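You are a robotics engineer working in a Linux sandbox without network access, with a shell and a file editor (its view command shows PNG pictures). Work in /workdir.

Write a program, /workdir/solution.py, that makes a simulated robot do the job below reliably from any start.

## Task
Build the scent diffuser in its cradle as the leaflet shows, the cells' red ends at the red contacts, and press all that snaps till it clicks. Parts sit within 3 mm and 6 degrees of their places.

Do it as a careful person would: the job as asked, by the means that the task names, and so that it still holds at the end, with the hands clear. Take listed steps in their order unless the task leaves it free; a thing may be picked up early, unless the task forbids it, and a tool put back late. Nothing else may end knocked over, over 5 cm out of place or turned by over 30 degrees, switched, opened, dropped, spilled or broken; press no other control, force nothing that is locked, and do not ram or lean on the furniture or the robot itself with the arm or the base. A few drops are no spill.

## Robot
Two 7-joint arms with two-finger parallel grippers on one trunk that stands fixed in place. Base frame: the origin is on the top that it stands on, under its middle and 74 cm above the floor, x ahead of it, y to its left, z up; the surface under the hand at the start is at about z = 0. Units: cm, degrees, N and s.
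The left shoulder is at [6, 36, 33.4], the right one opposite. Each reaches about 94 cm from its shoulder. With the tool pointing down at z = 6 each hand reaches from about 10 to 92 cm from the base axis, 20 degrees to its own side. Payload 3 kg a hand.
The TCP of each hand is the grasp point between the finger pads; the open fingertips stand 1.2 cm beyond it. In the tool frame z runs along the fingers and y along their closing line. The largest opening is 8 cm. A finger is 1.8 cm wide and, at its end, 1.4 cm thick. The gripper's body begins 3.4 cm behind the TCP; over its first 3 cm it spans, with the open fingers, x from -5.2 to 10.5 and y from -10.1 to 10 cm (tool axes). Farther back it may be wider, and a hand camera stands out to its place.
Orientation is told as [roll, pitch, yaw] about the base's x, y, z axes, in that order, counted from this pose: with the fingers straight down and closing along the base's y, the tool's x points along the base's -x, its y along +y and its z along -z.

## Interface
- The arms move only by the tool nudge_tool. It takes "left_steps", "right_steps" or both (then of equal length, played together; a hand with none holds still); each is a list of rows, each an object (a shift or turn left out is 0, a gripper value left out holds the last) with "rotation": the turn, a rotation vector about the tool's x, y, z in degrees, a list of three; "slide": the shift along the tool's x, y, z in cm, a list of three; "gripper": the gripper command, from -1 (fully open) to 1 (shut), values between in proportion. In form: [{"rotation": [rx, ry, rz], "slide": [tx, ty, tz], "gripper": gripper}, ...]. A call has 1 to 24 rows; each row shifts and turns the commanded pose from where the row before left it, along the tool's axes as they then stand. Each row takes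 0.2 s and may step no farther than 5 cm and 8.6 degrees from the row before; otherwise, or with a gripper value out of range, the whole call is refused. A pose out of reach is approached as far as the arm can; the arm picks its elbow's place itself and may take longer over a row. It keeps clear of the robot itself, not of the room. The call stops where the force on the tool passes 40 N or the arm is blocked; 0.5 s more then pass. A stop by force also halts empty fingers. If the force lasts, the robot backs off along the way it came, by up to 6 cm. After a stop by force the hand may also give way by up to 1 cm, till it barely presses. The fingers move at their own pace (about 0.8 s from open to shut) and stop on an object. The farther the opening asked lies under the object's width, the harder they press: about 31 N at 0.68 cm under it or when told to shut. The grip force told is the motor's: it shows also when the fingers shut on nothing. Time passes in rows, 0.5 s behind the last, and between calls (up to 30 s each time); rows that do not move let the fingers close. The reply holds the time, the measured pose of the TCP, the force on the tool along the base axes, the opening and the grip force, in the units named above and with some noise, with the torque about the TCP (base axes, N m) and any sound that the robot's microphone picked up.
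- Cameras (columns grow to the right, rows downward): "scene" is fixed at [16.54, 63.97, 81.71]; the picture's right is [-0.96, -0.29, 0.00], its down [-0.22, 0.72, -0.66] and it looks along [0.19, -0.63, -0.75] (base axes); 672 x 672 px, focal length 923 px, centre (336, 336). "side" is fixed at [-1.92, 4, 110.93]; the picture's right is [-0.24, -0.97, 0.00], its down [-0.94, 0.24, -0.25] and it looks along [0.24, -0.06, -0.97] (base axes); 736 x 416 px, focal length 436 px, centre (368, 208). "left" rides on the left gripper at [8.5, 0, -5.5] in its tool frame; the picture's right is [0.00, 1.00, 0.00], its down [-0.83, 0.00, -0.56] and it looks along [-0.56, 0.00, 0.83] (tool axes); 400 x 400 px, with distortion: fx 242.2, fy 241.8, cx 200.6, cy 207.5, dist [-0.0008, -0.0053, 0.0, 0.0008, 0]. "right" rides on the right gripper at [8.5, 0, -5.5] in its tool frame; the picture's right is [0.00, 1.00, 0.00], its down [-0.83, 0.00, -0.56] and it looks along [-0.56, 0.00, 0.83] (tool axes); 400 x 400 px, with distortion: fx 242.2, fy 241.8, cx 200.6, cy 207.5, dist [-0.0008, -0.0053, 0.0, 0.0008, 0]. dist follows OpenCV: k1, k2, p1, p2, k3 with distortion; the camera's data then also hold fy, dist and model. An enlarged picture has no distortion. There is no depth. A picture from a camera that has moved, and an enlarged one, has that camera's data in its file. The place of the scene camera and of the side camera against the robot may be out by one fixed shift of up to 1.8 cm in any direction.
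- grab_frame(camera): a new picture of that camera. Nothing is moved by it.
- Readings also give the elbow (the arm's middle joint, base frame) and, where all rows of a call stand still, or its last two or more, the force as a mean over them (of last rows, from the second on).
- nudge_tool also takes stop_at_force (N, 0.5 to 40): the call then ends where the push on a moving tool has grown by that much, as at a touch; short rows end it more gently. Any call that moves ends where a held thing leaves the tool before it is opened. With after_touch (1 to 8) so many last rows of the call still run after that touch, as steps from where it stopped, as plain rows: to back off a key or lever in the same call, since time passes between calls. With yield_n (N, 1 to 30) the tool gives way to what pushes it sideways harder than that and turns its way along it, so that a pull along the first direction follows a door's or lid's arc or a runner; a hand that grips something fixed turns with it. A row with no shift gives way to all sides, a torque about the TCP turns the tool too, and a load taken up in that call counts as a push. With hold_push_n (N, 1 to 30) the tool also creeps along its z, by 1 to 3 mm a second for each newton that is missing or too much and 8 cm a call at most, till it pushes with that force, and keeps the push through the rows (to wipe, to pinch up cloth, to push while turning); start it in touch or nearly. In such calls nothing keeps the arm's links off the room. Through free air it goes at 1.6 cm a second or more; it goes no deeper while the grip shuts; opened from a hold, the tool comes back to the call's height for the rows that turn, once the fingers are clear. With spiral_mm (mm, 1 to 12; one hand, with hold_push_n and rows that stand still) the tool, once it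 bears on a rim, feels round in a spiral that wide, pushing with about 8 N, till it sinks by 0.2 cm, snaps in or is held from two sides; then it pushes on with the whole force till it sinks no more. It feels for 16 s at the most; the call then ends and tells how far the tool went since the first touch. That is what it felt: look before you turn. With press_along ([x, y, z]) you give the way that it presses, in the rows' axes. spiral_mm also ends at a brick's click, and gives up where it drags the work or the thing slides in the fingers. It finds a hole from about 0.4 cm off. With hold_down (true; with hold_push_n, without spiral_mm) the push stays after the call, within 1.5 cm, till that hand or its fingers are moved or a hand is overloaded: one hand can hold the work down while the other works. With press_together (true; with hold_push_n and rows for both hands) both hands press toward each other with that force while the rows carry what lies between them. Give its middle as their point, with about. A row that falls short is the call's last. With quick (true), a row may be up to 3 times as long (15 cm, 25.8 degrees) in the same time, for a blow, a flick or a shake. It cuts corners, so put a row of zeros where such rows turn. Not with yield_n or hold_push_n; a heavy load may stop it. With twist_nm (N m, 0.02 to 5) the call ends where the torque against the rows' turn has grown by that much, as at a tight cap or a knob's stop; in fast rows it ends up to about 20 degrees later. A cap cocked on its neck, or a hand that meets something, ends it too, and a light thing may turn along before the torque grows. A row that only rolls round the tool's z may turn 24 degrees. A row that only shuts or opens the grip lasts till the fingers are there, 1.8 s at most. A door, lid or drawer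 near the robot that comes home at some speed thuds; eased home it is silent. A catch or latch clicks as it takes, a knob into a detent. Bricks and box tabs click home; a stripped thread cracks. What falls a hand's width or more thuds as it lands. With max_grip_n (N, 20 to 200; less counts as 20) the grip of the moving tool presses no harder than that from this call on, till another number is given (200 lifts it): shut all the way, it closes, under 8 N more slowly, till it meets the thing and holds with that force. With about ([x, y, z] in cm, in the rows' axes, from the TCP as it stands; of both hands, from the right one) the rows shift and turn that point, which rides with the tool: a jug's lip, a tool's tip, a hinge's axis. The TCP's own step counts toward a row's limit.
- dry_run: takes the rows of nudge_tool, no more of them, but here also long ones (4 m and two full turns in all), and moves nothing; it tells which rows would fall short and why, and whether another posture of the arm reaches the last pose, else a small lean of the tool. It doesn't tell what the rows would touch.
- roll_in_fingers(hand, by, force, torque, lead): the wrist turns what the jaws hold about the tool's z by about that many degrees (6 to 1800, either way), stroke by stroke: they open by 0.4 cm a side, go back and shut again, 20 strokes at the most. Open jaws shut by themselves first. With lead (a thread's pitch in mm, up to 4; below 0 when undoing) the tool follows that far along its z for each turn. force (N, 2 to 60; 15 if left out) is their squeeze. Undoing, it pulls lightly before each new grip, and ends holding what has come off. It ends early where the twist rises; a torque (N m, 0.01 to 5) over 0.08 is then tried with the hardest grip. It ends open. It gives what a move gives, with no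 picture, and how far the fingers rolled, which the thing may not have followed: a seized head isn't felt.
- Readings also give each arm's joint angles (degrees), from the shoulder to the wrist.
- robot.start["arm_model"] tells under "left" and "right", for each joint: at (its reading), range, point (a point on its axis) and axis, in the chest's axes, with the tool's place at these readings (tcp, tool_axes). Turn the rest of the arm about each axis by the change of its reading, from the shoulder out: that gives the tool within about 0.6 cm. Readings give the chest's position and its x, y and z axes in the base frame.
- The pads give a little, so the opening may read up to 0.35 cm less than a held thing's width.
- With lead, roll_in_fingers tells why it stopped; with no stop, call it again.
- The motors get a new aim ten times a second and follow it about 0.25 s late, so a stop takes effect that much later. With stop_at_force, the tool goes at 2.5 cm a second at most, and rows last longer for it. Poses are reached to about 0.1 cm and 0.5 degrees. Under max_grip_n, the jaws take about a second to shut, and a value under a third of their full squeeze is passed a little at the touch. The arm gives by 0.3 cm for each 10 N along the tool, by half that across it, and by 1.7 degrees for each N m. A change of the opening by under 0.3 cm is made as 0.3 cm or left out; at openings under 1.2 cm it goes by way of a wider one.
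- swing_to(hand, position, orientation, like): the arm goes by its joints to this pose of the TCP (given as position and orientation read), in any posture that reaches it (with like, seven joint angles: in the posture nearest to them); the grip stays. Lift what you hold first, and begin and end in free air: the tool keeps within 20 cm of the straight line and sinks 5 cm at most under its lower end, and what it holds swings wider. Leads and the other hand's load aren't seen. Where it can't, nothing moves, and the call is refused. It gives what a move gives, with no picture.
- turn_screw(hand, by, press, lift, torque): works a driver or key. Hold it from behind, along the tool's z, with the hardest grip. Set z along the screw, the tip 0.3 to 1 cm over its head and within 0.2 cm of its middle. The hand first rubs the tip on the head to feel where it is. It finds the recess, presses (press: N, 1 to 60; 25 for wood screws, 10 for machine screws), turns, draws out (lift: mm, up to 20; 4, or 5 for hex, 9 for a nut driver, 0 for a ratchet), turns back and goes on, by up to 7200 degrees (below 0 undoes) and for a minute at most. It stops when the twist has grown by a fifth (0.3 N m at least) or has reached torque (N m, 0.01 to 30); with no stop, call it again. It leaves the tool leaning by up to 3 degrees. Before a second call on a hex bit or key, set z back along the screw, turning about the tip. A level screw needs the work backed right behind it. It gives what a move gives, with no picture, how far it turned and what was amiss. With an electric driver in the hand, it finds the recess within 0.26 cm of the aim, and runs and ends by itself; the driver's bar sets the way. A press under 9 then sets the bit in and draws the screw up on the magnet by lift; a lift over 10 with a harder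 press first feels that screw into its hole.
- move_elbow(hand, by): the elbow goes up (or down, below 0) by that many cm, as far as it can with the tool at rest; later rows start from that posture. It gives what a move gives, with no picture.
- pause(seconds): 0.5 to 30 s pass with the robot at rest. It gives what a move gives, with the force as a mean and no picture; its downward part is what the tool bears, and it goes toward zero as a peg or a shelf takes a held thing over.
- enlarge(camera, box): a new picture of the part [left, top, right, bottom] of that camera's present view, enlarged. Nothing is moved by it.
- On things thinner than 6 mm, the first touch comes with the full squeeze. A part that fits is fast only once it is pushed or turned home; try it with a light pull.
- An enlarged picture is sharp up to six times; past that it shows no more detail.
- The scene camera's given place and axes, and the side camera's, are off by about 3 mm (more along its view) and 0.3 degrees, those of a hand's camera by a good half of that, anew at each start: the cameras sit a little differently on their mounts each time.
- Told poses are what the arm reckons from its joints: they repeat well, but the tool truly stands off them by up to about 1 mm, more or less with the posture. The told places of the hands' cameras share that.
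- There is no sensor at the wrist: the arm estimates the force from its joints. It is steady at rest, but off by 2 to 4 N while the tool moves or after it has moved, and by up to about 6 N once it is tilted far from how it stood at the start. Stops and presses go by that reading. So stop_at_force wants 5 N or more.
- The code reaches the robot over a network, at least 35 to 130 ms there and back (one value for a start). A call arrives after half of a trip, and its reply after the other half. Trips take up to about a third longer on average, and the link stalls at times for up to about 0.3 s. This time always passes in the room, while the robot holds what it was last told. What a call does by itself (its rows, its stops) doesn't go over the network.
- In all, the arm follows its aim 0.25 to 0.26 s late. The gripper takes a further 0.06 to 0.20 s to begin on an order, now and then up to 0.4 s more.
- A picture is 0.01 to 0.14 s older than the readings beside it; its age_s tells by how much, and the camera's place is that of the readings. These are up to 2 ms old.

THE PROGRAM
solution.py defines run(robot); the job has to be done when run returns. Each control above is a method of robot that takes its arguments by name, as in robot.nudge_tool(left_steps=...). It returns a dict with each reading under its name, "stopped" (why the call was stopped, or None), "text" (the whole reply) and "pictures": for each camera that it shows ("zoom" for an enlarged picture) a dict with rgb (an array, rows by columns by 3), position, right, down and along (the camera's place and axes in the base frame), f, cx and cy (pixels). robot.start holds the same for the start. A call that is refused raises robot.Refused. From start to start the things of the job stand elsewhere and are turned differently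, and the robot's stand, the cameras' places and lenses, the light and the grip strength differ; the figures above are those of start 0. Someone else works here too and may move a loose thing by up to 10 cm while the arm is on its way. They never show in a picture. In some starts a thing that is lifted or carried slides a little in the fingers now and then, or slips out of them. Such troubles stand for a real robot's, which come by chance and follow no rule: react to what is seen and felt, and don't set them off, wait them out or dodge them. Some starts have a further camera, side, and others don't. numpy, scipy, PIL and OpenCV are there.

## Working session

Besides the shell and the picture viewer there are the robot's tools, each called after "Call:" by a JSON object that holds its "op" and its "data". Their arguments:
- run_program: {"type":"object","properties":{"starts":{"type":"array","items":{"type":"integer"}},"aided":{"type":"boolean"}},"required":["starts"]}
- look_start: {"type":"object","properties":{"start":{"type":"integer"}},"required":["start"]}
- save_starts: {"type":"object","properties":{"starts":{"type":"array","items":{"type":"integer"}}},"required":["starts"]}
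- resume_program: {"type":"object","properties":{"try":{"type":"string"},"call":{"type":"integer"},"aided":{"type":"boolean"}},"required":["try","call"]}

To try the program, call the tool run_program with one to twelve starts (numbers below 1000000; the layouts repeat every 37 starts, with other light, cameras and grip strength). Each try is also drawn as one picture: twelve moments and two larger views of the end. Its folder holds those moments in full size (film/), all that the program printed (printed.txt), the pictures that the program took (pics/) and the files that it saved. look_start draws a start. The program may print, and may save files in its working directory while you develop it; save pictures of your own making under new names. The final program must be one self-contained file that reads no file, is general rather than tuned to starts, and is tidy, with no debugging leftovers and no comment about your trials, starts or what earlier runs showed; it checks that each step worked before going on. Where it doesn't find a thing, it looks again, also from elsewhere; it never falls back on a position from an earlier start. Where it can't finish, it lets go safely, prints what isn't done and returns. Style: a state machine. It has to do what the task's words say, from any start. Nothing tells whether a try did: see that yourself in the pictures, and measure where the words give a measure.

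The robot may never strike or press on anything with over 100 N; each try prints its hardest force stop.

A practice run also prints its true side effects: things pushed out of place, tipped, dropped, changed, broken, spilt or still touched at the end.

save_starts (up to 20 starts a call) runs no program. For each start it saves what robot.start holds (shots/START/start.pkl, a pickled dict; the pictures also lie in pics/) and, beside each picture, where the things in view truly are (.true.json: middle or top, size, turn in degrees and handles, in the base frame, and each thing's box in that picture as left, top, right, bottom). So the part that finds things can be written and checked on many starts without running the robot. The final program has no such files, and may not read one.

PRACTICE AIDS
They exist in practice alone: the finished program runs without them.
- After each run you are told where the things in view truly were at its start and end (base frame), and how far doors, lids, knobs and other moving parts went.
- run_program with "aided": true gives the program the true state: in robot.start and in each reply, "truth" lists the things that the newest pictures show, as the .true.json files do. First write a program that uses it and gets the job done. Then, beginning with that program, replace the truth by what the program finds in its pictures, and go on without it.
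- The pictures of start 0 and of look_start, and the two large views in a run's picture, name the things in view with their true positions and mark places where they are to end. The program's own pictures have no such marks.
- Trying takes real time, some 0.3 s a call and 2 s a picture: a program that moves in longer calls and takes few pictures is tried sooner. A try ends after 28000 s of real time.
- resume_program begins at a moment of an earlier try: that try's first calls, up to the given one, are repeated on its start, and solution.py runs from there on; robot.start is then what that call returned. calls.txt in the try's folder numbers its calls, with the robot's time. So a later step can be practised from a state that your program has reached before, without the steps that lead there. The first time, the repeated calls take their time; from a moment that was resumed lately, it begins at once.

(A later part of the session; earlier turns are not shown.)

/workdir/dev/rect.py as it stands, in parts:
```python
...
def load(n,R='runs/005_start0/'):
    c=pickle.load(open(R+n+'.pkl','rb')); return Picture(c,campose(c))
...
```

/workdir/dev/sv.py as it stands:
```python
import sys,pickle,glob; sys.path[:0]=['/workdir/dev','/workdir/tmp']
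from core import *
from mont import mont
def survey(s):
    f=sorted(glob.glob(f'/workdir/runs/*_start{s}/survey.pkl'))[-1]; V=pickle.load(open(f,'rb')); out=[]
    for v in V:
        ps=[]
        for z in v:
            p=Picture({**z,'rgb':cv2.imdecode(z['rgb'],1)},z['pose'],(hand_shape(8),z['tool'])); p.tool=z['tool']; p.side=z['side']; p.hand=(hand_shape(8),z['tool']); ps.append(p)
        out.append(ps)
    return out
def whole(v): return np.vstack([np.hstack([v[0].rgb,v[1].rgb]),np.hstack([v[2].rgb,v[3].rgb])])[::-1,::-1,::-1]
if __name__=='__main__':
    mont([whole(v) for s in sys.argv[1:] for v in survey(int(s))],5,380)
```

```bash
cd /workdir && cut -c1-170 runs/025_start52/log.txt | grep -v "^     dry" | head -n 260
```

```text
== step 0 chassis call 0 t 0 real 0
    001_chassis_prepare_calibrate s0.89 n182 p2 d[-0.2   0.03  0.06 -0.07 -0.02 -0.02]
    002_chassis_prepare_calibrate s0.46 n182 p2 d[-0.21  0.03  0.37 -0.16 -0.03  0.  ]
  found 19/19 in 40s hatch(52,17)0.64 cap(44,4)0.51 retainer(47,32)0.50 retainer(27,34)0.47 cap(20,-0)0.42 cover(35,-26)0.42 cap(22,-26)0.40 knob(50,2)0.40 sleeve(41,-11)
  plan right cost 0.0 at [29.19 18.86  1.35] yaw 88 lean 0 final True call 51
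    003_chassis_approach_genexpr s0.56 n1483 p4 d[-0.09 -0.2   0.12 -0.04  0.03  0.55]
    004_chassis_grasp_held s0.56 n1112 p4 d[-0.02  0.13  0.03  0.01 -0.1  -0.03]
  carry cost 0.3 seat [22.2, 14.0, 19.6, 148.6, -13.5, 18.7, -35.4]
    005_chassis_align_held s0.52 n1130 p4 d[-0.01 -0.01  0.    0.25 -0.08 -0.33]
    006_chassis_align_work s0.69 n150 p6 d[-0.01 -0.21  0.01  0.02  0.    0.03]
    007_chassis_align_held s0.56 n1115 p4 d[ 0.06  0.13  0.01 -0.3   0.1   0.36]
     # 105  row 6 (right hand): touch  F[-0.5 -1.2  1.7] w5.71 off[-0.04 -0.03  0.44]
     # 106 push 8   F[-3.5 -0.3  6.7] w5.71 off[-0.06 -0.04  0.1 ]
     # 107 push 10   F[-2.5  0.8  8.1] w5.71 off[-0.06 -0.04  0.1 ]
    008_chassis_check_check s0.58 n1402 p4 d[-0.03  0.02  0.11 -0.04 -0.07 -0.  ]
== step 1 fan call 114 t 116 real 127
  plan right cost 0.1 at [21.18  6.94  1.4 ] yaw 89 lean 0 final True call 114
    009_fan_approach_genexpr s0.79 n296 p4 d[-0.18 -0.23  0.03  0.05  0.05  0.3 ]
    010_fan_grasp_held s0.82 n273 p4 d[-0.04  0.05 -0.05 -0.04  0.13  0.  ]
  carry cost 0.4 seat [45.1, 4.6, 0.8, 166.3, -0.6, 8.7, -43.5]
    011_fan_align_held s0.78 n273 p4 d[ 0.09 -0.01  0.08 -0.16  0.04  0.07]
    012_fan_align_work s0.41 n758 p4 d[ 0.03 -0.06  0.08  0.    0.01 -0.06]
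    013_fan_align_held s0.77 n272 p4 d[-0.08  0.01 -0.02  0.33  0.02 -0.13]
    014_fan_align_work s0.43 n684 p4 d[-0.02  0.03  0.06  0.01  0.    0.03]
     # 166 push 10   F[-0.8 -0.4  9.9] w3.91 off[0.07 0.1  0.07]
    015_fan_check_check s0.85 n287 p1 d[0.1  0.07 0.08 0.03 0.04 0.01]
== step 2 fan retainer call 170 t 156 real 156
  plan left cost 0.1 at [47.07 32.26  1.4 ] yaw -75 lean 0 final True call 170
    016_retainer_approach_genexpr s0.81 n129 p1 d[ 0.03 -0.06 -0.03 -0.01 -0.03  0.  ]
    017_retainer_grasp_held s0.77 n94 p1 d[-0.03  0.    0.   -0.12  0.06  0.  ]
  carry cost 0.1 seat [53.4, 26.8, 9.0, 126.1, -9.3, 27.5, -34.8]
    018_retainer_align_held s0.80 n79 p1 d[ 0.01 -0.03 -0.01  0.03  0.04  0.  ]
    019_retainer_align_work s0.52 n894 p4 d[ 0.18  0.11 -0.02  0.04  0.03 -0.18]
    020_retainer_align_held s0.82 n80 p1 d[ 0.02  0.01  0.03 -0.07  0.15 -0.  ]
    021_retainer_align_work s0.49 n743 p4 d[-0.02  0.03 -0.03  0.03 -0.01  0.01]
     # 216  row 7 (left hand): touch  F[-0.8 -1.   1.4] w1.12 off[0.04 0.01 0.21]
     # 217 push 8   F[-2.6  1.   7.9] w1.12 off[ 0.04 -0.08  0.18]
     # 218 push 15   F[-1.7  0.9 13.9] w1.12 off[ 0.03 -0.11  0.16]
     # 219 push 21  {'heard': 'snap'} F[-5.6  4.7 20.1] w1.12 off[ 0.   -0.08  0.06]
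    022_retainer_check_check s0.81 n129 p1 d[-0.01 -0.02  0.13  0.24 -0.05 -0.  ]
== step 3 fan retainer call 223 t 212 real 200
  plan right cost 0.4 at [26.74 34.24  1.4 ] yaw 75 lean 0 final True call 223
    023_retainer_approach_genexpr s0.78 n129 p1 d[-0.15 -0.2   0.1   0.02 -0.01  0.  ]
    024_retainer_grasp_held s0.67 n80 p1 d[-0.09  0.11  0.01 -1.38  0.04 -0.  ]
  carry cost 0.4 seat [7.6, 6.5, 35.1, 165.4, -26.6, 8.6, -50.8]
    025_retainer_align_held s0.79 n75 p1 d[ 0.07 -0.01  0.03 -0.52  0.12 -0.  ]
    026_retainer_align_work s0.56 n936 p4 d[-0.06 -0.18  0.1  -0.06  0.03  0.21]
    027_retainer_align_held s0.70 n81 p1 d[-0.02  0.05 -0.02 -0.01  0.1  -0.  ]
    028_retainer_align_work s0.54 n851 p4 d[-0.02 -0.01  0.11 -0.05  0.01 -0.  ]
     # 272  row 7 (right hand): touch  F[-0.6 -0.1  4.8] w1.05 off[0.04 0.07 0.18]
     # 273 push 8   F[-0.5 -0.8 12.9] w1.05 off[0.04 0.09 0.15]
     # 274 push 15  {'heard': 'snap'} F[ 1.7 -1.1 15.7] w1.05 off[-0.01  0.04  0.04]
    029_retainer_check_check s0.77 n129 p1 d[ 0.05  0.03  0.07 -0.19 -0.14 -0.  ]
== step 4 circuit board call 278 t 274 real 245
  plan left cost 0.1 at [56.   25.15  1.55] yaw -117 lean 0 final True call 278
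    030_board_approach_genexpr s0.66 n544 p1 d[ 0.05 -0.07 -0.07 -0.01 -0.07  0.75]
    031_board_grasp_held s0.60 n320 p4 d[ 0.01  0.04  0.   -0.26  0.17 -0.14]
  carry cost 0.2 seat [36.6, 21.2, 21.0, 138.8, -20.2, 22.8, -104.8]
    032_board_align_held s0.57 n310 p4 d[-0.04 -0.05  0.02  0.5  -0.01  0.48]
    033_board_align_work s0.49 n1259 p4 d[-0.01  0.18 -0.01 -0.01 -0.   -0.13]
    034_board_align_held s0.59 n315 p4 d[ 0.05  0.02 -0.06 -0.06  0.15 -0.06]
    035_board_align_work s0.54 n1181 p4 d[ 0.01  0.02  0.02 -0.   -0.02 -0.02]
     # 336 push 10   F[-0.3 -0.7  7.7] w1.33 off[ 0.06 -0.04  0.06]
    036_board_check_check s0.64 n531 p1 d[ 0.01 -0.03  0.01 -0.03 -0.2   0.39]
== step 5 cell call 340 t 330 real 291
  plan left cost 0.1 at [40.7  14.69  1.65] yaw -110 lean 0 final True call 340
    037_cell_approach_genexpr s0.78 n186 p2 d[ 0.02 -0.08 -0.08  0.13 -0.05 -0.24]
    038_cell_grasp_held s0.71 n120 p4 d[-0.03  0.09  0.04  0.08  0.55 -0.22]
  carry cost 0.2 seat [45.8, 14.1, 8.8, 149.0, -6.0, 16.4, -30.3]
    039_cell_align_held s0.74 n112 p4 d[ 0.03 -0.04 -0.06 -0.03 -0.07  0.19]
    040_cell_align_work s0.59 n1095 p4 d[ 0.06 -0.01  0.01  0.02  0.06 -0.03]
    041_cell_align_held s0.75 n118 p4 d[-0.05  0.02  0.04  0.02 -0.35 -0.23]
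    042_cell_align_work s0.57 n1300 p4 d[ 0.02  0.   -0.    0.02 -0.   -0.02]
     # 390  row 10 (left hand): touch  F[-0.3  0.5  0.2] w1.26 off[ 0.03 -0.02  0.51]
     # 391 push 8   F[-1.9  2.5  8.4] w1.26 off[ 0.03 -0.06  0.42]
     # 392 push 12 row 6 (left hand): it sank and bears again, or is held from two sides {'the left tool went since the first touch': [-0.12, 0.04, -0.42], 'heard': 'snap
    043_cell_check_check s0.73 n169 p1 d[-0.08  0.08  0.09 -0.55 -0.33  0.56]
== step 6 cell call 396 t 379 real 359
  plan left cost 0.3 at [44.74 -5.08  1.5 ] yaw -108 lean 0 final False call 396
    044_cell_approach_genexpr s0.77 n151 p2 d[ 0.12 -0.1   0.01 -0.01 -0.02 -0.2 ]
    045_cell_grasp_held s0.78 n134 p2 d[-0.12  0.04  0.11 -0.58  0.07 -0.53]
  carry cost 6.2 stage [ 13.97 -15.26   0.  ] [38.1, 33.2, 7.7, 122.0, -9.7, 25.3, -54.7]
    046_cell_set_down_held s0.79 n135 p2 d[-0.03  0.03 -0.03 -0.22  0.03 -0.27]
     # 429  row 5 (left hand): touch  F[-0.1 -1.3  1.4] w4.9
  plan left cost 0.0 at [ 13.97 -15.26   1.65] yaw -160 lean 0 final True call 432
    047_cell_approach_genexpr s0.69 n189 p2 d[-0.03  0.06 -0.05 -0.05  0.14 -0.55]
    048_cell_grasp_held s0.77 n116 p4 d[-0.1   0.03  0.03  0.03  0.67 -0.15]
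  carry cost 0.3 seat [53.8, 13.1, 4.1, 150.9, 1.2, 15.5, -32.8]
    049_cell_align_held s0.75 n116 p4 d[-0.11  0.01  0.04  0.01 -0.57  0.16]
    050_cell_align_work s0.52 n1182 p4 d[-0.06  0.01  0.    0.02 -0.15  0.08]
    051_cell_align_held s0.81 n116 p4 d[ 0.03 -0.   -0.03 -0.    0.19 -0.14]
    052_cell_align_work s0.53 n1381 p4 d[-0.   -0.01  0.02  0.02 -0.06 -0.01]
     # 494 push 10   F[-0.7  1.   3.6] w0.0 z2.84
     # 495 push 18  {'heard': 'snap'} F[-2.1  4.4 18.2] w0.0 z2.69
    053_cell_check_check s0.73 n172 p1 d[ 0.08 -0.    0.11 -0.29  0.33 -0.47]
== step 7 cover call 499 t 466 real 449
  plan left cost 0.2 at [ 34.56 -26.4    2.4 ] yaw -155 lean 0 final True call 499
    054_cover_approach_genexpr s0.73 n667 p4 d[ 0.06 -0.2  -0.06  0.03 -0.16 -0.29]
    055_cover_grasp_held s0.77 n434 p4 d[-0.   -0.04 -0.02  0.05  0.06 -0.07]
  carry cost 0.1 seat [52.3, 18.0, 1.1, 133.1, -0.6, 29.0, -36.2]
    056_cover_align_held s0.73 n437 p4 d[-0.09 -0.    0.03  0.06 -0.16 -0.08]
    057_cover_align_work s0.49 n1041 p6 d[ 0.15 -0.07  0.03  0.13 -0.06 -0.21]
    058_cover_align_held s0.75 n418 p4 d[ 0.07  0.03 -0.05 -0.04  0.1  -0.01]
     # 554  row 5 (left hand): touch  F[-0.5 -0.4 -0.1] w5.81 off[-0.04  0.    0.1 ]
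     # 555 push 8   F[-3.  -0.4  7.6] w5.81 off[-0.02 -0.01  0.08]
     # 556 push 15   F[-4.1  1.3 12.5] w5.81 off[-0.01 -0.04  0.07]
     # 557 push 21  {'heard': 'snap'} F[-7.2  7.6 20.1] w5.81 off[-0.03  0.01 -0.  ]
    059_cover_check_check s0.72 n647 p4 d[-0.07 -0.02 -0.02  0.11 -0.13  0.25]
== step 8 battery hatch call 564 t 519 real 518
  plan left cost 0.0 at [51.51 16.65  2.03] yaw -35 lean 0 final True call 564
    060_hatch_approach_genexpr s0.58 n348 p4 d[ 0.01 -0.03 -0.02  0.24 -0.12  0.12]
    061_hatch_grasp_held s0.55 n221 p4 d[-0.15  0.05  0.04  0.51 -0.17  0.18]
  carry cost 0.2 seat [53.2, 11.1, 3.3, 150.0, -2.3, 18.6, -31.5]
    062_hatch_align_held s0.51 n226 p4 d[ 0.01 -0.03  0.04 -0.09  0.06 -0.09]
    063_hatch_align_work s0.50 n490 p4 d[-0.11  0.06 -0.04  0.04 -0.01  0.05]
    064_hatch_align_held s0.53 n215 p4 d[ 0.    0.03 -0.01  0.21  0.07  0.09]
    065_hatch_align_work s0.48 n554 p4 d[ 0.05  0.02  0.05 -0.    0.06  0.11]
     # 618  row 7 (left hand): touch  F[-1.3 -1.9  0.7] w1.12 off[ 0.02 -0.    0.38]
     # 619 push 8   F[-2.7  0.9  7.5] w1.12 off[ 0.03 -0.01  0.36]
     # 620 push 12 row 6 (left hand): it sank and bears again, or is held from two sides {'the left tool went since the first touch': [-0.06, -0.17, -0.43], 'heard': 'sna
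    066_hatch_check_check s0.53 n346 p4 d[-0.01 -0.07 -0.07  0.09 -0.46  0.14]
== step 9 red key cap call 627 t 565 real 569
  plan left cost 0.0 at [43.92  4.26  1.4 ] yaw -105 lean 0 final True call 627
    067_cap_approach_genexpr s0.83 n153 p1 d[ 0.06 -0.17 -0.05 -0.    0.01  0.  ]
    068_cap_grasp_held s0.82 n92 p1 d[-0.03  0.11 -0.02 -0.24  0.18 -0.  ]
  carry cost 0.1 seat [57.2, 16.4, 4.9, 140.0, -2.8, 23.9, -40.3]
    069_cap_align_held s0.79 n93 p1 d[-0.02 -0.01  0.06  0.02  0.03 -0.  ]
    070_cap_align_work s0.56 n497 p4 d[-0.   -0.1   0.03 -0.05  0.02  0.05]
    071_cap_align_held s0.83 n91 p1 d[ 0.02 -0.04 -0.04  0.03  0.11  0.  ]
    072_cap_align_work s0.59 n406 p4 d[-0.01  0.02  0.04 -0.06 -0.05 -0.01]
     # 667 push 8   F[-3.6 -0.8  7.7] w1.29 off[ 0.05 -0.07  0.02]
     # 668 push 15  {'heard': 'snap'} F[-5.   0.9 14.7] w1.29 off[ 0.   -0.06 -0.07]
    073_cap_check_check s0.74 n153 p1 d[ 0.05 -0.07 -0.1   0.28 -0.35 -0.  ]
== step 10 green key cap call 672 t 604 real 607
  plan left cost 0.1 at [ 22.47 -25.56   1.4 ] yaw -150 lean 0 final True call 672
    074_cap_approach_genexpr s0.75 n153 p1 d[ 0.06 -0.2  -0.05 -0.03 -0.03  0.  ]
    075_cap_grasp_held s0.83 n92 p1 d[-0.06  0.01  0.01 -0.08  0.13  0.  ]
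  carry cost 0.1 seat [63.7, 14.4, -2.0, 143.9, 1.9, 21.1, -15.0]
    076_cap_align_held s0.73 n94 p1 d[-0.03  0.02  0.01  0.1  -0.03 -0.  ]
    077_cap_align_work s0.50 n774 p4 d[ 0.01  0.02  0.03 -0.05 -0.08  0.03]
    078_cap_align_held s0.77 n94 p1 d[-0.01  0.01 -0.02  0.06 -0.06 -0.  ]
    079_cap_align_work s0.56 n600 p4 d[ 0.01 -0.02  0.04 -0.1  -0.14 -0.07]
     # 712  row 8 (left hand): touch  F[-0.8 -0.1  0.1] w1.29 off[-0.03 -0.05  0.07]
     # 713 push 8  {'heard': 'snap'} F[-0.8  1.7  7.2] w1.29 off[-0.01 -0.05 -0.08]
    080_cap_check_check s0.69 n153 p1 d[-0.02 -0.05 -0.08  0.03  0.31 -0.  ]
== step 11 speed knob call 717 t 644 real 642
  plan left cost 0.2 at [50.1   1.54  1.5 ] yaw 15 lean 0 final True call 717
    081_knob_approach_genexpr s0.57 n183 p1 d[ 0.01 -0.07 -0.03  0.12  0.02  0.  ]
    082_knob_grasp_held s0.63 n116 p1 d[ 0.   -0.02  0.   -0.48 -0.2   0.  ]
  carry cost 0.2 seat [40.0, 17.5, 18.2, 139.0, -13.7, 25.6, -94.6]
    083_knob_align_held s0.60 n117 p1 d[ 0.02  0.01  0.05 -0.08  0.47  0.  ]
    084_knob_align_work s0.58 n947 p4 d[-0.06 -0.05 -0.   -0.07 -0.06 -0.01]
    085_knob_align_held s0.61 n123 p1 d[-0.    0.03  0.02 -0.18  0.01 -0.  ]
    086_knob_align_work s0.59 n758 p4 d[-0.02 -0.01  0.01 -0.07 -0.06  0.  ]
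     # 757  row 9 (left hand): touch  F[-2.4 -0.6  0.8] w1.77 off[-0.02 -0.03  0.08]
     # 758 push 8   F[-3.5 -0.3  7.7] w1.77 off[ 0.03 -0.05  0.06]
     # 759 push 15  {'heard': 'snap'} F[-5.4  5.7 15.4] w1.77 off[ 0.05 -0.07 -0.07]
    087_knob_check_check s0.58 n182 p1 d[ 0.08 -0.04  0.01 -1.3   1.4   0.  ]
== step 12 filter pad call 763 t 690 real 686
  plan right cost 0.1 at [ 47.76 -41.51   1.7 ] yaw 45 lean 0 final True call 763
    088_pad_approach_genexpr s0.52 n164 p4 d[-0.05 -0.02 -0.18  0.15  0.04 -0.  ]
     # 789  row 1 (right hand): the held thing left the tool  F[1.3 0.1 0.8] w3.37
    089_pad_grasp_held s0.62 n141 p4 d[-0.24  0.12 -0.03  0.19  1.42 -0.  ]
  carry cost 0.5 seat [-9.0, 1.7, 53.6, 165.8, 0.3, 14.1, -105.5]
    090_pad_align_held s0.66 n142 p1 d[ 0.1   0.01  0.01  0.19  0.33 -0.  ]
    091_pad_align_work s0.55 n1192 p4 d[ 0.11 -0.11  0.07 -0.05 -0.03  0.14]
    092_pad_align_held s0.58 n141 p4 d[-0.07 -0.02  0.   -0.26 -0.33  0.  ]
    093_pad_align_work s0.57 n1015 p4 d[ 0.    0.02  0.08 -0.   -0.04  0.03]
     # 820  row 6 (right hand): touch  F[-0.1  0.7  2.5] w3.37 off[-0.04  0.09  0.12]
    094_pad_check_check s0.73 n115 p1 d[ 0.15 -0.02 -0.13  0.81  3.16 -0.  ]
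== step 13 turret cup call 824 t 742 real 723
  plan right cost 1.6 at [ 19.7  -42.23   1.98] yaw -23 lean 45 final False call 824
    095_cup_approach_genexpr s0.79 n642 p4 d[-0.09 -0.04  0.09  0.07 -0.05 -3.06]
    096_cup_approach_genexpr s0.61 n648 p4 d[-0.08 -0.04  0.09  0.03 -0.08  0.91]
    097_cup_approach_genexpr s0.60 n644 p4 d[-0.08 -0.04  0.09  0.04 -0.07  0.25]
    098_cup_approach_genexpr s0.62 n639 p4 d[-0.08 -0.04  0.09  0.05 -0.06 -1.02]
    099_cup_grasp_held s0.74 n600 p4 d[-0.01  0.14 -0.   -0.05 -0.18 -0.04]
  carry cost 7.1 stage [ 28.05 -32.71   0.  ] [-132.4, -25.0, 121.9, 165.9, 33.9, 54.5, -24.4]
    100_cup_set_down_held s0.66 n601 p4 d[ 0.04 -0.02 -0.06  0.24  0.07 -0.09]
     # 863  row 5 (right hand): touch  F[-0.5 -1.   2.1] w5.37
  plan left cost 0.3 at [ 28.05 -32.71   1.7 ] yaw -162 lean 0 final True call 866
    101_cup_approach_genexpr s0.75 n710 p4 d[ 0.07 -0.06 -0.09 -0.07 -0.24  0.2 ]
    102_cup_approach_genexpr s0.75 n710 p4 d[  0.07  -0.06  -0.09  -0.04  -0.24 -17.78]
    103_cup_approach_genexpr s0.60 n710 p4 d[ 0.07 -0.06 -0.08 -0.06 -0.21 -6.95]
    104_cup_approach_genexpr s0.63 n700 p4 d[ 0.07 -0.06 -0.08 -0.07 -0.21  2.33]
    105_cup_grasp_held s0.72 n577 p4 d[ 0.01  0.04  0.03  0.08 -0.05 -0.3 ]
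  carry cost 0.1 seat [57.5, 21.6, 5.8, 130.8, -5.6, 27.9, -40.2]
    106_cup_align_held s0.69 n571 p4 d[-0.08  0.07 -0.02 -0.25 -0.01  0.16]
    107_cup_align_work s0.54 n863 p4 d[-0.05  0.09 -0.05  0.1   0.05 -0.07]
    108_cup_align_held s0.76 n572 p4 d[ 0.04 -0.03  0.01  0.12 -0.03 -0.18]
    109_cup_align_work s0.58 n698 p4 d[-0.02 -0.02 -0.06  0.14  0.09 -0.16]
     # 927  row 8 (left hand): touch  F[-1.2 -0.2  0. ] w5.37 off[-0.02  0.    0.23]
     # 928 push 8   F[-2.5  2.2  7.8] w5.37 off[ 0.02 -0.02  0.19]
     # 929 push 15   F[-3.6  8.3 15.4] w5.37 off[ 0.03 -0.02  0.17]
     # 930 push 21  {'heard': 'snap'} F[-5.3  9.4 20.8] w5.37 off[0.04 0.   0.05]
    110_cup_check_check s0.78 n620 p4 d[ 0.02  0.04  0.09  0.06 -0.02  0.27]
== step 14 tube bundle call 937 t 845 real 829
  plan right cost 0.1 at [ 48.43 -28.     6.4 ] yaw -4 lean 0 final True call 937
    111_bundle_approach_genexpr s0.52 n691 p4 d[-0.1  -0.06 -0.01 -0.06 -0.06 -3.03]
    112_bundle_approach_genexpr s0.36 n689 p4 d[ -0.04  -0.    -0.05   0.08  -0.08 -19.14]
    113_bundle_approach_genexpr s0.24 n705 p4 d[-0.06 -0.07 -0.04  0.02 -0.04 13.73]
    114_bundle_approach_genexpr s0.42 n695 p4 d[ 0.03  0.04 -0.09  0.16 -0.02 14.9 ]
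    115_bundle_grasp_held s0.50 n699 p4 d[-0.05  0.03  0.03  0.5  -0.15  0.03]
  carry cost 0.3 seat [1.7, -23.8, 51.9, 164.8, 32.6, 35.2, -120.7]
    116_bundle_align_held s0.54 n704 p4 d[-0.02 -0.04  0.07 -0.33 -0.03  0.04]
    117_bundle_align_work s0.50 n2484 p8 d[ 0.07 -0.13  0.05 -0.11 -0.05  0.17]
    118_bundle_align_held s0.53 n710 p4 d[-0.03 -0.02 -0.03 -0.    0.01  0.08]
    119_bundle_align_work s0.50 n2324 p8 d[ 0.01  0.02  0.05 -0.14 -0.07 -0.01]
     # 999  row 18 (right hand): touch  F[1.1 2.1 1.6] w3.98 off[-0.01  0.01 -0.07]
     # 1000 push 10   F[1.  1.5 9.4] w3.98 off[ 0.02  0.04 -0.08]
    120_bundle_check_check s0.55 n676 p4 d[ 0.05 -0.05 -0.02  0.14  0.09 -0.12]
== step 15 clear sleeve call 1007 t 904 real 898
  plan right cost 0.2 at [ 44.23 -10.96   2.76] yaw 1 lean 0 final False call 1007
    121_sleeve_approach_genexpr s0.48 n530 p4 d[-0.08 -0.16  0.07 -0.    0.01  0.34]
    122_sleeve_grasp_held s0.56 n468 p4 d[ 0.03  0.09 -0.01  0.04 -0.15 -0.  ]
  carry cost 13.7 stage [ 46.04 -11.48   2.76] [28.0, 20.1, 4.1, 144.3, -5.7, 15.9, 35.6]
    123_sleeve_set_down_held s0.56 n470 p4 d[-0.02 -0.    0.    0.01  0.17 -0.  ]
     # 1045  row 5 (right hand): touch  F[1.6 1.9 3.5] w5.47
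  plan right cost 1.3 at [45.06 -5.97  2.76] yaw -260 lean 46 final False call 1048
    124_sleeve_approach_genexpr s0.26 n490 p4 d[-0.68 -0.04  0.01  0.04  0.01  1.81]
  !! approach: the part is not where it was call 1057 t 950 (array([45.07, -5.97,  9.72]), 7.96, [33.2, 30.8, 17.0, 115.7, -43.6, 75.8, -22.5])
  found 2/2 in 2s cap(20,-0)0.43 sleeve(45,-11)0.33
  plan right cost 2.2 at [ 45.07 -10.06   2.76] yaw -76 lean 54 final False call 1107
    125_sleeve_approach_genexpr s0.37 n500 p4 d[-0.09 -0.26 -0.06  0.03  0.01 -3.3 ]
    126_sleeve_grasp_held s0.45 n509 p4 d[ 0.18 -0.04  0.01  1.   -0.28 -0.  ]
  carry cost 6.3 stage [45.45 -8.13  0.  ] [-1.8, 28.3, 21.1, 137.2, 81.0, 44.5, 21.5]
    127_sleeve_set_down_held s0.47 n514 p4 d[-0.03 -0.03 -0.06  0.03  0.1  -0.  ]
  plan left cost 0.0 at [45.45 -8.13  6.  ] yaw -80 lean 0 final True call 1146
    128_sleeve_approach_genexpr s0.62 n524 p4 d[ 0.1   0.19 -0.04  0.01 -0.13  0.  ]
    129_sleeve_grasp_held s0.52 n528 p4 d[-0.01  0.   -0.   -0.17 -0.18 -0.  ]
  carry cost 0.0 seat [23.8, 10.4, 40.1, 129.1, -9.6, 43.7, -34.6]
    130_sleeve_align_held s0.59 n530 p4 d[ 0.05 -0.    0.05  0.19  0.07 -0.  ]
    131_sleeve_align_work s0.55 n1935 p6 d[-0.02  0.12  0.03  0.03  0.25 -0.08]
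    132_sleeve_align_held s0.59 n530 p4 d[-0.02 -0.03 -0.01  0.07  0.08 -0.  ]
    133_sleeve_align_work s0.54 n1949 p6 d[-0.01 -0.    0.03  0.04  0.23  0.01]
     # 1211  row 20 (left hand): touch  F[-2.4 -0.1  0. ] w5.51 off[-0.04 -0.06  0.15]
     # 1212 push 8   F[-3.8  1.9  7.3] w5.51 off[-0.04 -0.09  0.1 ]
     # 1213 push 15  {'heard': 'snap'} F[-2.3  5.8 14.8] w5.51 off[-0.02 -0.12  0.01]
    134_sleeve_check_check s0.60 n420 p4 d[-0.04  0.06  0.04  0.02 -0.1  -0.  ]
== step 16 vent cap call 1220 t 1109 real 1078
  plan left cost 0.2 at [20.15 -0.25  2.  ] yaw -21 lean 0 final True call 1220
    135_cap_approach_genexpr s0.84 n438 p4 d[-0.03 -0.12 -0.04 -0.01  0.01 -0.52]
    136_cap_approach_genexpr s0.69 n436 p4 d[-0.03 -0.12 -0.04 -0.01  0.01 -3.67]
    137_cap_approach_genexpr s0.67 n437 p4 d[-0.03 -0.12 -0.04 -0.    0.02 -4.94]
    138_cap_approach_genexpr s0.69 n440 p4 d[-0.03 -0.12 -0.04 -0.    0.01  3.2 ]
    139_cap_grasp_held s0.77 n386 p4 d[ 0.02 -0.04  0.07 -0.1   0.07  0.13]
  carry cost 0.1 seat [16.3, 16.0, 47.2, 130.3, -18.0, 40.1, -31.6]
    140_cap_align_held s0.73 n384 p4 d[ 0.06  0.05 -0.04 -0.2   0.01 -0.06]
    141_cap_align_work s0.45 n1326 p4 d[-0.    0.03  0.03  0.01  0.16 -0.31]
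    142_cap_align_held s0.78 n384 p4 d[-0.04 -0.01  0.06  0.21  0.05  0.09]
    143_cap_align_work s0.42 n1113 p4 d[ 0.02  0.01  0.06 -0.01 -0.04  0.02]
     # 1277 push 8   F[-0.8  3.3  7.2] w5.41 off[ 0.03 -0.02 -0.11]
     # 1278 push 15   F[-1.9  5.8 15. ] w5.41 off[ 0.04 -0.02 -0.1 ]
     # 1279 push 21   F[-4.2  5.2 20.7] w5.41 off[ 0.06 -0.03 -0.11]
     # 1286 push 10   F[-2.7  3.6 11.5] w0.0 z3.19
     # 1287 push 18   F[-4.1  6.4 19.5] w0.0 z3.18
     # 1288 push 24   F[-3.3  7.5 24. ] w0.0 z3.17
     # 1289 push 30   F[-5.2  9.2 29.6] w0.0 z3.17
    144_cap_check_check s0.74 n431 p4 d[ 0.06  0.03 -0.02  0.07 -0.16 -0.03]
END todo 0 call 1300 t 1186 real 1207
```

```bash
cd /workdir && ls runs | tr '\n' ' '; ls runs/025_start52 | grep -v "^f[0-9]" | head -30; ls runs/025_start52/film; ls runs/*.png 2>/dev/null | head -50; tail -n 30 runs/025_start52/calls.txt | cut -c1-200; grep -l "vent" runs/*/log.txt runs/*/printed.txt 2>/dev/null
```

```text
003_start0 004_start0 005_start0 006_start0 007_start0 008_start0 009_start0 010_start0 010_start1 011_start0 012_start0 013_start0 014_start0 015_start0 016_start0 017_start0 018_start0 019_start0 020_start0 021_start0 022_start0 023_start40 023_start45 023_start47 023_start49 023_start52 023_start57 023_start58 023_start60 023_start65 023_start66 024_start40 025_start49 025_start52 calls.txt
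film
film.png
found0.pkl
found1.pkl
log.txt
pics
printed.txt
solution.py
survey.pkl
survey1.pkl
00_0s.png
01_66s.png
02_101s.png
03_142s.png
04_202s.png
05_289s.png
06_397s.png
07_543s.png
08_750s.png
09_879s.png
10_1028s.png
11_1186s.png
1271 1144.2 s enlarge
1272 1146.7 s nudge_tool
1273 1147.5 s nudge_tool
1274 1148.3 s nudge_tool
1275 1149.1 s nudge_tool
1276 1151.3 s nudge_tool
1277 1153.1 s nudge_tool
1278 1154.9 s nudge_tool
1279 1156.7 s nudge_tool
1280 1158.7 s nudge_tool
1281 1159.9 s nudge_tool
1282 1160.9 s nudge_tool
1283 1162.5 s nudge_tool
1284 1163.3 s nudge_tool
1285 1165.3 s nudge_tool
1286 1167.1 s nudge_tool
1287 1168.9 s nudge_tool
1288 1170.7 s nudge_tool
1289 1172.5 s nudge_tool
1290 1173.3 s nudge_tool
1291 1174.5 s nudge_tool
1292 1176.1 s nudge_tool
1293 1176.2 s enlarge
1294 1176.4 s enlarge
1295 1176.5 s enlarge
1296 1176.6 s enlarge
1297 1178.4 s move_elbow
1298 1178.6 s dry_run
1299 1184.0 s nudge_tool
1300 1186.1 s nudge_tool
runs/025_start52/log.txt
runs/021_start0/printed.txt
runs/025_start49/printed.txt
```

View /workdir/runs/025_start52/film.png

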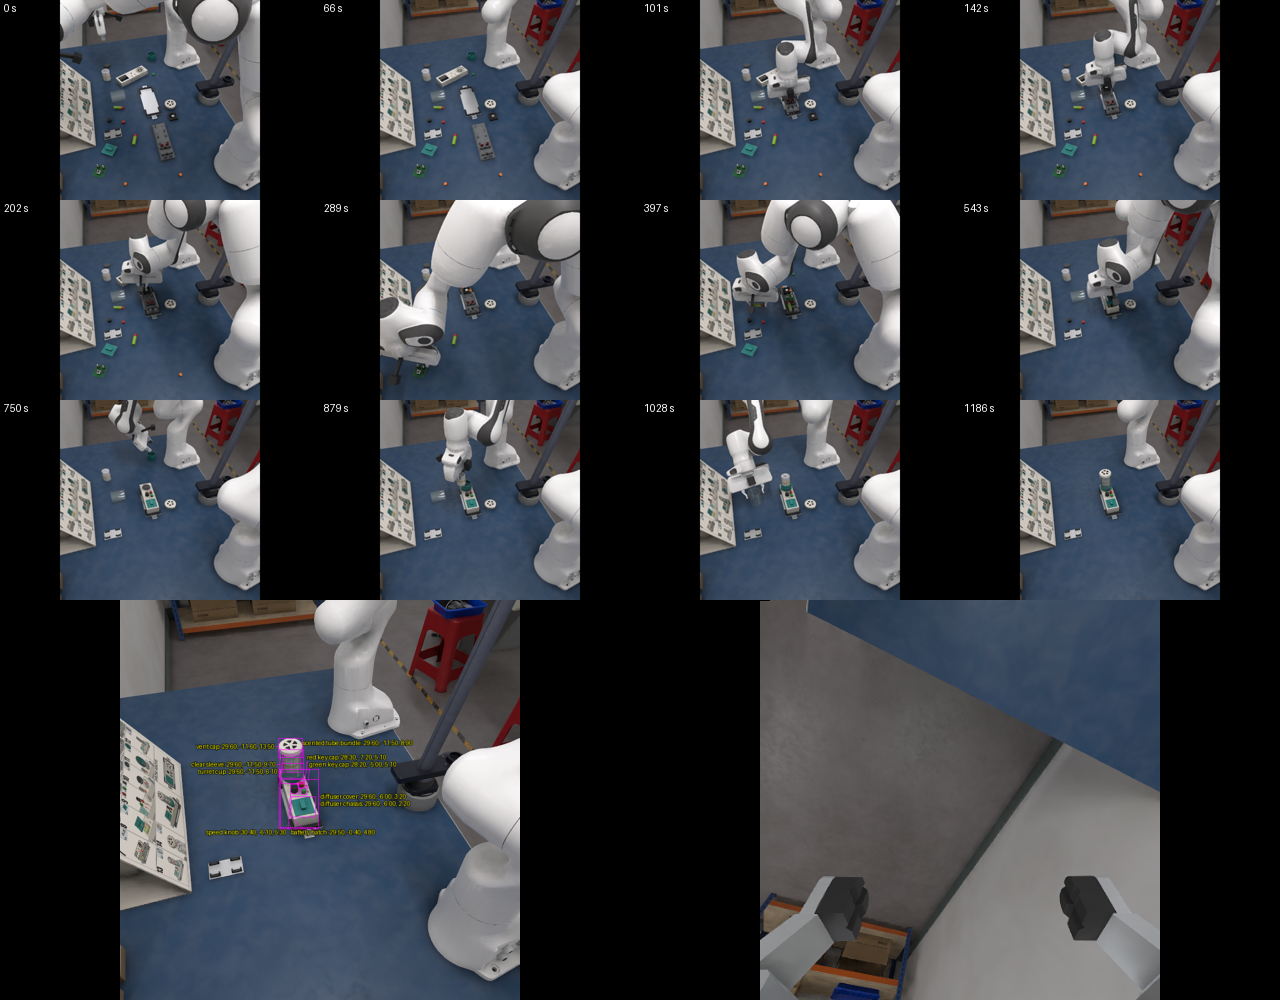

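```bash
cd /workdir && cut -c1-230 runs/021_start0/printed.txt | tail -n 50; ls runs/022_start0 | head -20; cut -c1-230 runs/022_start0/printed.txt | tail -n 20
```

```text
[ 38.934  21.751 204.249  -0.     48.      0.   ] 1.7905928130550186
[ 0.032  0.047 -5.92  -0.043 -0.332  0.003] [97.8, -63.2, -116.2, 152.6, -161.8, 17.6, -104.6]
  table sleeve sup 0.43 n504 d [-0.03  0.05 -0.04 -0.1   0.09  1.48]
True
5.55 18.4
  lift sleeve sup 0.48 n527 d [ 0.12  0.04 -0.1  -0.02  0.02  0.  ]
[ 34.92   13.332 213.984   0.028 -41.973  -0.011] 4.858174078460228
[-0.011  0.013 -5.044  0.304  0.287  0.215] [134.9, -34.3, -114.1, 136.2, -43.3, 82.4, -171.1]
  put sleeve sup 0.45 n526 d [ 0.02 -0.01  0.06  0.25  0.16  0.  ]
   # 964 nudge_tool stopped in row 5 (right hand): the force on the tool changed by as much as was asked; the commanded pose now l {}
   insert off [-0.02 -0.    0.03] F [-1.5 -1.5 -0.7] w 5.55
== saved 17 call 966
STEP 15 sleeve right cost 0.07 clear [7.71 0.87] grip yaw -225 seat 0
  table sleeve sup 0.64 n515 d [-0.01  0.18 -0.02  0.02  0.1   0.  ]
  width 5.49 18.4
  lift sleeve sup 0.60 n529 d [ 0.03  0.02  0.    0.06 -0.02 -0.  ]
  far cup sup 0.59 n382 d [ 0.02 -0.03  0.    0.01 -0.04 -0.  ]
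  near sleeve sup 0.55 n527 d [0.04 0.01 0.02 0.02 0.04 0.  ]
  near cup sup 0.61 n385 d [ 0.02  0.05  0.01  0.01 -0.03 -0.  ]
  miss [-0.133  0.059  0.001 -0.165 -0.291  0.163]
   # 1016 nudge_tool stopped in row 20 (right hand): the force on the tool changed by as much as was asked; the commanded pose now  {}
   insert off [ 0.07 -0.03  0.14] F [-1.2  0.1  2.4] w 5.49
   push 8 off [ 0.12 -0.05  0.12] F [-4.5  0.4  7.9] w 5.49
   # 1018 nudge_tool  {'heard': 'snap'}
   push 15 off [ 0.09 -0.04  0.02] F [-6.6  0.2 14.5] w 5.49
   push 22 off [ 0.12 -0.02 -0.15] F [-6.2  0.4 20.4] w 5.49
   open off [ 0.12 -0.03 -0.13] F [ 0.4 -0.2  1.2] w 6.3
  check sleeve sup 0.59 n420 d [-0.03 -0.1   0.    0.06  0.12  0.  ]
   TRUE sleeve [5.37 0.07 9.01] yaw 179.8 tilt 0 z [ 5.61 12.41]
== saved 18 call 1026
STEP 16 vent right cost 1.33 clear [9.   0.27] grip yaw 90 seat 72
  table vent sup 0.83 n438 d [ 0.    0.03 -0.02  0.    0.13  0.14]
  width 5.49 31.2
  lift vent sup 0.81 n396 d [ 0.01  0.05 -0.08 -0.06  0.08  0.12]
  far bundle sup 0.39 n404 d [ 0.01  0.04 -0.   -0.08 -0.08 -0.33]
  near vent sup 0.76 n394 d [-0.02 -0.    0.03  0.07  0.11 -0.07]
  near bundle sup 0.37 n276 d [ 0.    0.02 -0.04 -0.02  0.07 -0.12]
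  miss [-0.069 -0.004  0.044  0.113 -0.167 -0.088]
   # 1074 nudge_tool stopped in row 8 (right hand): the force on the tool changed by as much as was asked; the commanded pose now l {}
   insert off [ 0.01 -0.06  0.23] F [-1.1 -1.5  2.5] w 5.49
   push 8 off [-0.   -0.03  0.22] F [-0.7 -5.5  7.6] w 5.49
   push 15 off [ 0.04 -0.03  0.2 ] F [-2.6 -8.4 16.4] w 5.49
   push 22 off [ 0.05 -0.03  0.18] F [ -3.9 -10.   21.4] w 5.49
   open off [ 0.03 -0.07  0.22] F [-0.7 -0.2  1. ] w 6.27
  check vent sup 0.73 n428 d [ 0.02 -0.09  0.27 -0.02  0.11 -0.09]
   TRUE vent [ 5.28  0.06 12.91] yaw 70.8 tilt 0 z [12.01 13.91]
== saved 19 call 1084
calls.txt
film
film.png
pics
printed.txt
solution.py
    x.press(h,(5.5,0,13.8),tool_yaw(h.pose)-heading(x.work()[:3,0])*0,(15,22,26,30,35))
    ~~~~~~~^^^^^^^^^^^^^^^^^^^^^^^^^^^^^^^^^^^^^^^^^^^^^^^^^^^^^^^^^^^^^^^^^^^^^^^^^^^^
  File "/workdir/dev/exp.py", line 132, in press
    for x in np.atleast_1d(f): s.push(h,float(x))
                               ~~~~~~^^^^^^^^^^^^
  File "/workdir/dev/exp.py", line 125, in push
    def push(s,h,f,rows=6): h.send([{}]*rows,hold_push_n=f); s.tell(h,f'push {f}')
                            ~~~~~~^^^^^^^^^^^^^^^^^^^^^^^^^
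  File "/workdir/src/d_hand.py", line 74, in send
    if self.read(self.robot.nudge_tool(**{f"{self.side}_steps": rows[first:first + 24]}, **options))["stopped"]:
                 ~~~~~~~~~~~~~~~~~~~~~^^^^^^^^^^^^^^^^^^^^^^^^^^^^^^^^^^^^^^^^^^^^^^^^^^^^^^^^^^^^^
  File "/workdir/dev/exp.py", line 12, in g
    s.n+=1; r=f(**a); s.note(r)
              ~^^^^^
           ~~~~~~~~~~~~^^
Refused: 35.0 is not a number from 1 to 30
```

```bash
cd /workdir && cut -c1-230 runs/022_start0/printed.txt | head -n 30; grep -h "TRUE" runs/0[12]*/printed.txt | sort | uniq | awk '{print}' | cut -c1-120 | tail -n 40; cat runs/025_start52/printed.txt | cut -c1-250 | head -30
```

```text
   push 15.0 off [0.04 0.06 0.08] F [-3.4 -4.8 17.1] w 0.0
   # 1097 nudge_tool  {'heard': 'snap'}
   push 22.0 off [ 0.05 -0.02 -0.02] F [-4.3 -6.4 20.2] w 0.0
   push 26.0 off [ 0.05 -0.02 -0.03] F [-5.1 -7.5 25.8] w 0.0
   push 30.0 off [ 0.06 -0.02 -0.03] F [-6.  -8.6 28.7] w 0.0
Traceback (most recent call last):
  File "solution.py", line 5, in run
    x.press(h,(5.5,0,13.8),tool_yaw(h.pose)-heading(x.work()[:3,0])*0,(15,22,26,30,35))
    ~~~~~~~^^^^^^^^^^^^^^^^^^^^^^^^^^^^^^^^^^^^^^^^^^^^^^^^^^^^^^^^^^^^^^^^^^^^^^^^^^^^
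  File "/workdir/dev/exp.py", line 132, in press
    for x in np.atleast_1d(f): s.push(h,float(x))
                               ~~~~~~^^^^^^^^^^^^
  File "/workdir/dev/exp.py", line 125, in push
    def push(s,h,f,rows=6): h.send([{}]*rows,hold_push_n=f); s.tell(h,f'push {f}')
                            ~~~~~~^^^^^^^^^^^^^^^^^^^^^^^^^
  File "/workdir/src/d_hand.py", line 74, in send
    if self.read(self.robot.nudge_tool(**{f"{self.side}_steps": rows[first:first + 24]}, **options))["stopped"]:
                 ~~~~~~~~~~~~~~~~~~~~~^^^^^^^^^^^^^^^^^^^^^^^^^^^^^^^^^^^^^^^^^^^^^^^^^^^^^^^^^^^^^
  File "/workdir/dev/exp.py", line 12, in g
    s.n+=1; r=f(**a); s.note(r)
              ~^^^^^
15 approach: the part is not where it was
The diffuser is built.
```

```bash
cd /workdir && ls runs/025_start52/f1[34]*.jpg; ls pics | head -30; ls tmp | head -80
```

```text
runs/025_start52/f130_sleeve_align_held.jpg
runs/025_start52/f131_sleeve_align_work.jpg
runs/025_start52/f132_sleeve_align_held.jpg
runs/025_start52/f133_sleeve_align_work.jpg
runs/025_start52/f134_sleeve_check_check.jpg
runs/025_start52/f136_cap_approach_genexpr.jpg
runs/025_start52/f139_cap_grasp_held.jpg
runs/025_start52/f140_cap_align_held.jpg
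runs/025_start52/f141_cap_align_work.jpg
runs/025_start52/f142_cap_align_held.jpg
runs/025_start52/f143_cap_align_work.jpg
runs/025_start52/f144_cap_check_check.jpg
__pycache__
allt.pkl
found_40.pkl
found_45.pkl
found_47.pkl
found_49.pkl
found_52.pkl
found_57.pkl
found_58.pkl
found_60.pkl
found_65.pkl
found_66.pkl
m.png
m1.png
m2.png
mont.py
mount.py
mount2.py
o.png
room_40.pkl
room_45.pkl
room_47.pkl
room_49.pkl
room_52.pkl
room_57.pkl
room_58.pkl
room_60.pkl
room_65.pkl
stat.py
stat2.py
t.py
tri.py
v.py
```

```bash
cd /workdir && cat dev/tr.py dev/core.py && python - <<'E'
import pickle,numpy as np,glob
np.set_printoptions(precision=2,suppress=True)
A=pickle.load(open('tmp/allt.pkl','rb'))
print(type(A), list(A)[:3] if isinstance(A,dict) else len(A))
t=A[15]
print({k:v for k,v in t.items() if 'sleeve' in k or 'vent' in k or 'bundle' in k or 'cradle' in k} if isinstance(t,dict) else [x for x in t if any(w in str(x) for w in('sleeve','vent','bundle','cradle'))])
for f in sorted(glob.glob('runs/025_start52/f1[23]*sleeve*.pkl')):
    pose,cov,F,s,pics,bl,built=pickle.load(open(f,'rb'))
    T=pics[0]['tool']
    print(f[-32:],F[:3,3],'axis',F[:3,2],'in tool',T[:3,:3].T@F[:3,2])
E
```

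```text
from sv import *
NAME={'diffuser chassis':'chassis','small fan':'fan','fan retainer':'retainer','circuit board':'board','battery cell':'cell','diffuser cover':'cover','battery hatch':'hatch','red key cap':'red cap','green key cap':'green cap','speed knob':'knob','filter pad':'filter','turret cup':'cup','scented tube bundle':'bundle','clear sleeve':'sleeve','vent cap':'vent cap'}
ALL=pickle.load(open('/workdir/tmp/allt.pkl','rb'))
def truth(s): return [(NAME[t['name']],t) for t in ALL[s%37] if t['name'] in NAME]
STARTS=sorted({int(f.split('_start')[1].split('/')[0]) for f in glob.glob('/workdir/runs/*/survey.pkl')}-{0,1})

KN={'chassis':CHASSIS,'fan':FAN,'retainer':RETAINER,'board':BOARD,'cell':CELL,'cover':COVER,'hatch':HATCH,'red cap':RED_CAP,'green cap':GREEN_CAP,'knob':KNOB,'filter':FILTER,'cup':CUP,'bundle':BUNDLE,'sleeve':SLEEVE,'vent cap':VENT_CAP}
import glob
for _f in sorted(glob.glob('/workdir/src/*.py')): exec(compile(open(_f).read(),_f,'exec'))
np.set_printoptions(precision=3,suppress=True,linewidth=200)
def campose(c):
    A=np.c_[c['right'],c['down'],c['along']]; u,_,v=np.linalg.svd(A); return frame(c['position'],u@v)
def overlay(pic,bodies,blockers=(),size=None,gain=1.4,pad=25,flip=True):
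    im=np.clip(pic.rgb[:,:,::-1]*gain,0,255).astype(np.uint8); U=[]
    for sh,po in bodies:
        P,T,_=visible_edges(sh,po,pic.eye,blockers); u=pic.project(P)[0]; U.append(u[pic.shows(u)])
    U=np.vstack(U)
    if len(U)==0: return np.zeros((size or 100,size or 100,3),np.uint8)
    lo=U.min(0)-pad;hi=U.max(0)+pad; k=(size or 600)/(hi-lo).max(); W,H=((hi-lo)*k).astype(int)
    im=cv2.warpAffine(im,np.array([[k,0,-k*lo[0]],[0,k,-k*lo[1]]]),(W,H),flags=cv2.INTER_CUBIC)
    for u in (U-lo)*k: cv2.circle(im,(int(u[0]*16),int(u[1]*16)),14,(0,255,255),-1,cv2.LINE_AA,4)
    return im[::-1,::-1].copy() if flip else im
<class 'dict'> [0, 1, 2]
[{'name': 'scented tube bundle', 'centre': [48.5, -28.3, 3.4], 'size': [4.0, 4.1, 6.8], 'yaw': 119.0, 'tilt': 180, 'foot_top_z': [0.0, 6.8]}, {'name': 'clear sleeve', 'centre': [44.2, -11.2, 2.8], 'size': [5.6, 5.6, 6.8], 'yaw': 20.0, 'tilt': 90, 'foot_top_z': [0.0, 5.6]}]
f121_sleeve_approach_genexpr.pkl [ 40.75 -11.2    2.84] axis [ 1.    0.03 -0.  ] in tool [-1. -0.  0.]
art52/f122_sleeve_grasp_held.pkl [ 40.72 -11.16   4.84] axis [1.   0.03 0.  ] in tool [-1.  0. -0.]
52/f123_sleeve_set_down_held.pkl [ 46.01 -11.4    5.24] axis [-0.18  0.98 -0.  ] in tool [-1.  0. -0.]
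f124_sleeve_approach_genexpr.pkl [ 45.36 -11.53   2.77] axis [-0.2   0.98  0.  ] in tool [-0.69  0.03 -0.72]
f125_sleeve_approach_genexpr.pkl [ 45.27 -11.49   2.7 ] axis [-0.18  0.98  0.  ] in tool [0.58 0.06 0.81]
art52/f126_sleeve_grasp_held.pkl [43.99 -4.71  4.85] axis [ 0.2  -0.98  0.  ] in tool [-0.58  0.02 -0.81]
52/f127_sleeve_set_down_held.pkl [45.35 -8.11  2.4 ] axis [0. 0. 1.] in tool [-0.58  0.02 -0.81]
f128_sleeve_approach_genexpr.pkl [45.55 -7.95 -0.04] axis [-0. -0.  1.] in tool [ 0.   -0.01 -1.  ]
art52/f129_sleeve_grasp_held.pkl [45.59 -7.93  1.94] axis [-0.01  0.    1.  ] in tool [ 0.   -0.01 -1.  ]
art52/f130_sleeve_align_held.pkl [ 29.77 -11.73  14.22] axis [ 0.   -0.01  1.  ] in tool [ 0. -0. -1.]
art52/f131_sleeve_align_work.pkl [29.64 -6.13  0.63] axis [ 0. -0.  1.] in tool [ 0.01 -0.   -1.  ]
art52/f132_sleeve_align_held.pkl [ 29.62 -11.69  12.74] axis [0. 0. 1.] in tool [-0. -0. -1.]
art52/f133_sleeve_align_work.pkl [29.62 -6.13  0.63] axis [ 0. -0.  1.] in tool [-0.  0. -1.]
rt52/f134_sleeve_check_check.pkl [ 29.61 -11.58   6.27] axis [-0. -0.  1.] in tool [-0.01 -0.   -1.  ]
```

```bash
cd /workdir && python - <<'E'
import pickle,collections
A=pickle.load(open('tmp/allt.pkl','rb'))
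C=collections.defaultdict(collections.Counter)
for k,t in A.items():
    for x in t: C[x['name']][x.get('tilt')]+=1
for n in C: print(n,dict(C[n]))
print(A[15][0])
E
find . -iname "*leaf*" | head; ls pics | head; ls runs/003_start0 runs/004_start0 runs/003_start0/pics runs/004_start0/pics | head -70
```

```text
diffuser chassis {0: 37}
small fan {0: 37}
circuit board {0: 37}
filter pad {0: 37}
scented tube bundle {180: 37}
fan retainer {0: 74}
battery cell {0: 71, 45: 1, 69: 1, 68: 1}
diffuser cover {0: 37}
battery hatch {0: 37}
speed knob {0: 37}
green key cap {0: 37}
red key cap {0: 37}
turret cup {0: 37}
clear sleeve {90: 37}
{'name': 'diffuser chassis', 'centre': [29.1, 18.3, 1.6], 'size': [17.6, 5.8, 3.1], 'yaw': -91.0, 'tilt': 0, 'foot_top_z': [0.0, 3.1]}
./runs/004_start0/leaf.png
runs/003_start0:
calls.txt
film
film.png
pics
printed.txt
solution.py

runs/003_start0/pics:
000_left.json
000_left.png
000_right.json
000_right.png
000_scene.json
000_scene.png
000_side.json
000_side.png
002_left.json
002_left.png
003_zoom.json
003_zoom.png
004_zoom.json
004_zoom.png
005_zoom.json
005_zoom.png
006_zoom.json
006_zoom.png
007_zoom.json
007_zoom.png
008_zoom.json
008_zoom.png

runs/004_start0:
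calls.txt
film
film.png
leaf.png
pics
printed.txt
solution.py

runs/004_start0/pics:
000_left.json
000_left.png
000_right.json
000_right.png
000_scene.json
000_scene.png
000_side.json
000_side.png
003_left.json
003_left.png
004_zoom.json
004_zoom.png
005_zoom.json
005_zoom.png
006_zoom.json
006_zoom.png
007_zoom.json
007_zoom.png
008_zoom.json
008_zoom.png
009_zoom.json
009_zoom.png
010_zoom.json
010_zoom.png
011_zoom.json
011_zoom.png
012_zoom.json
012_zoom.png
```

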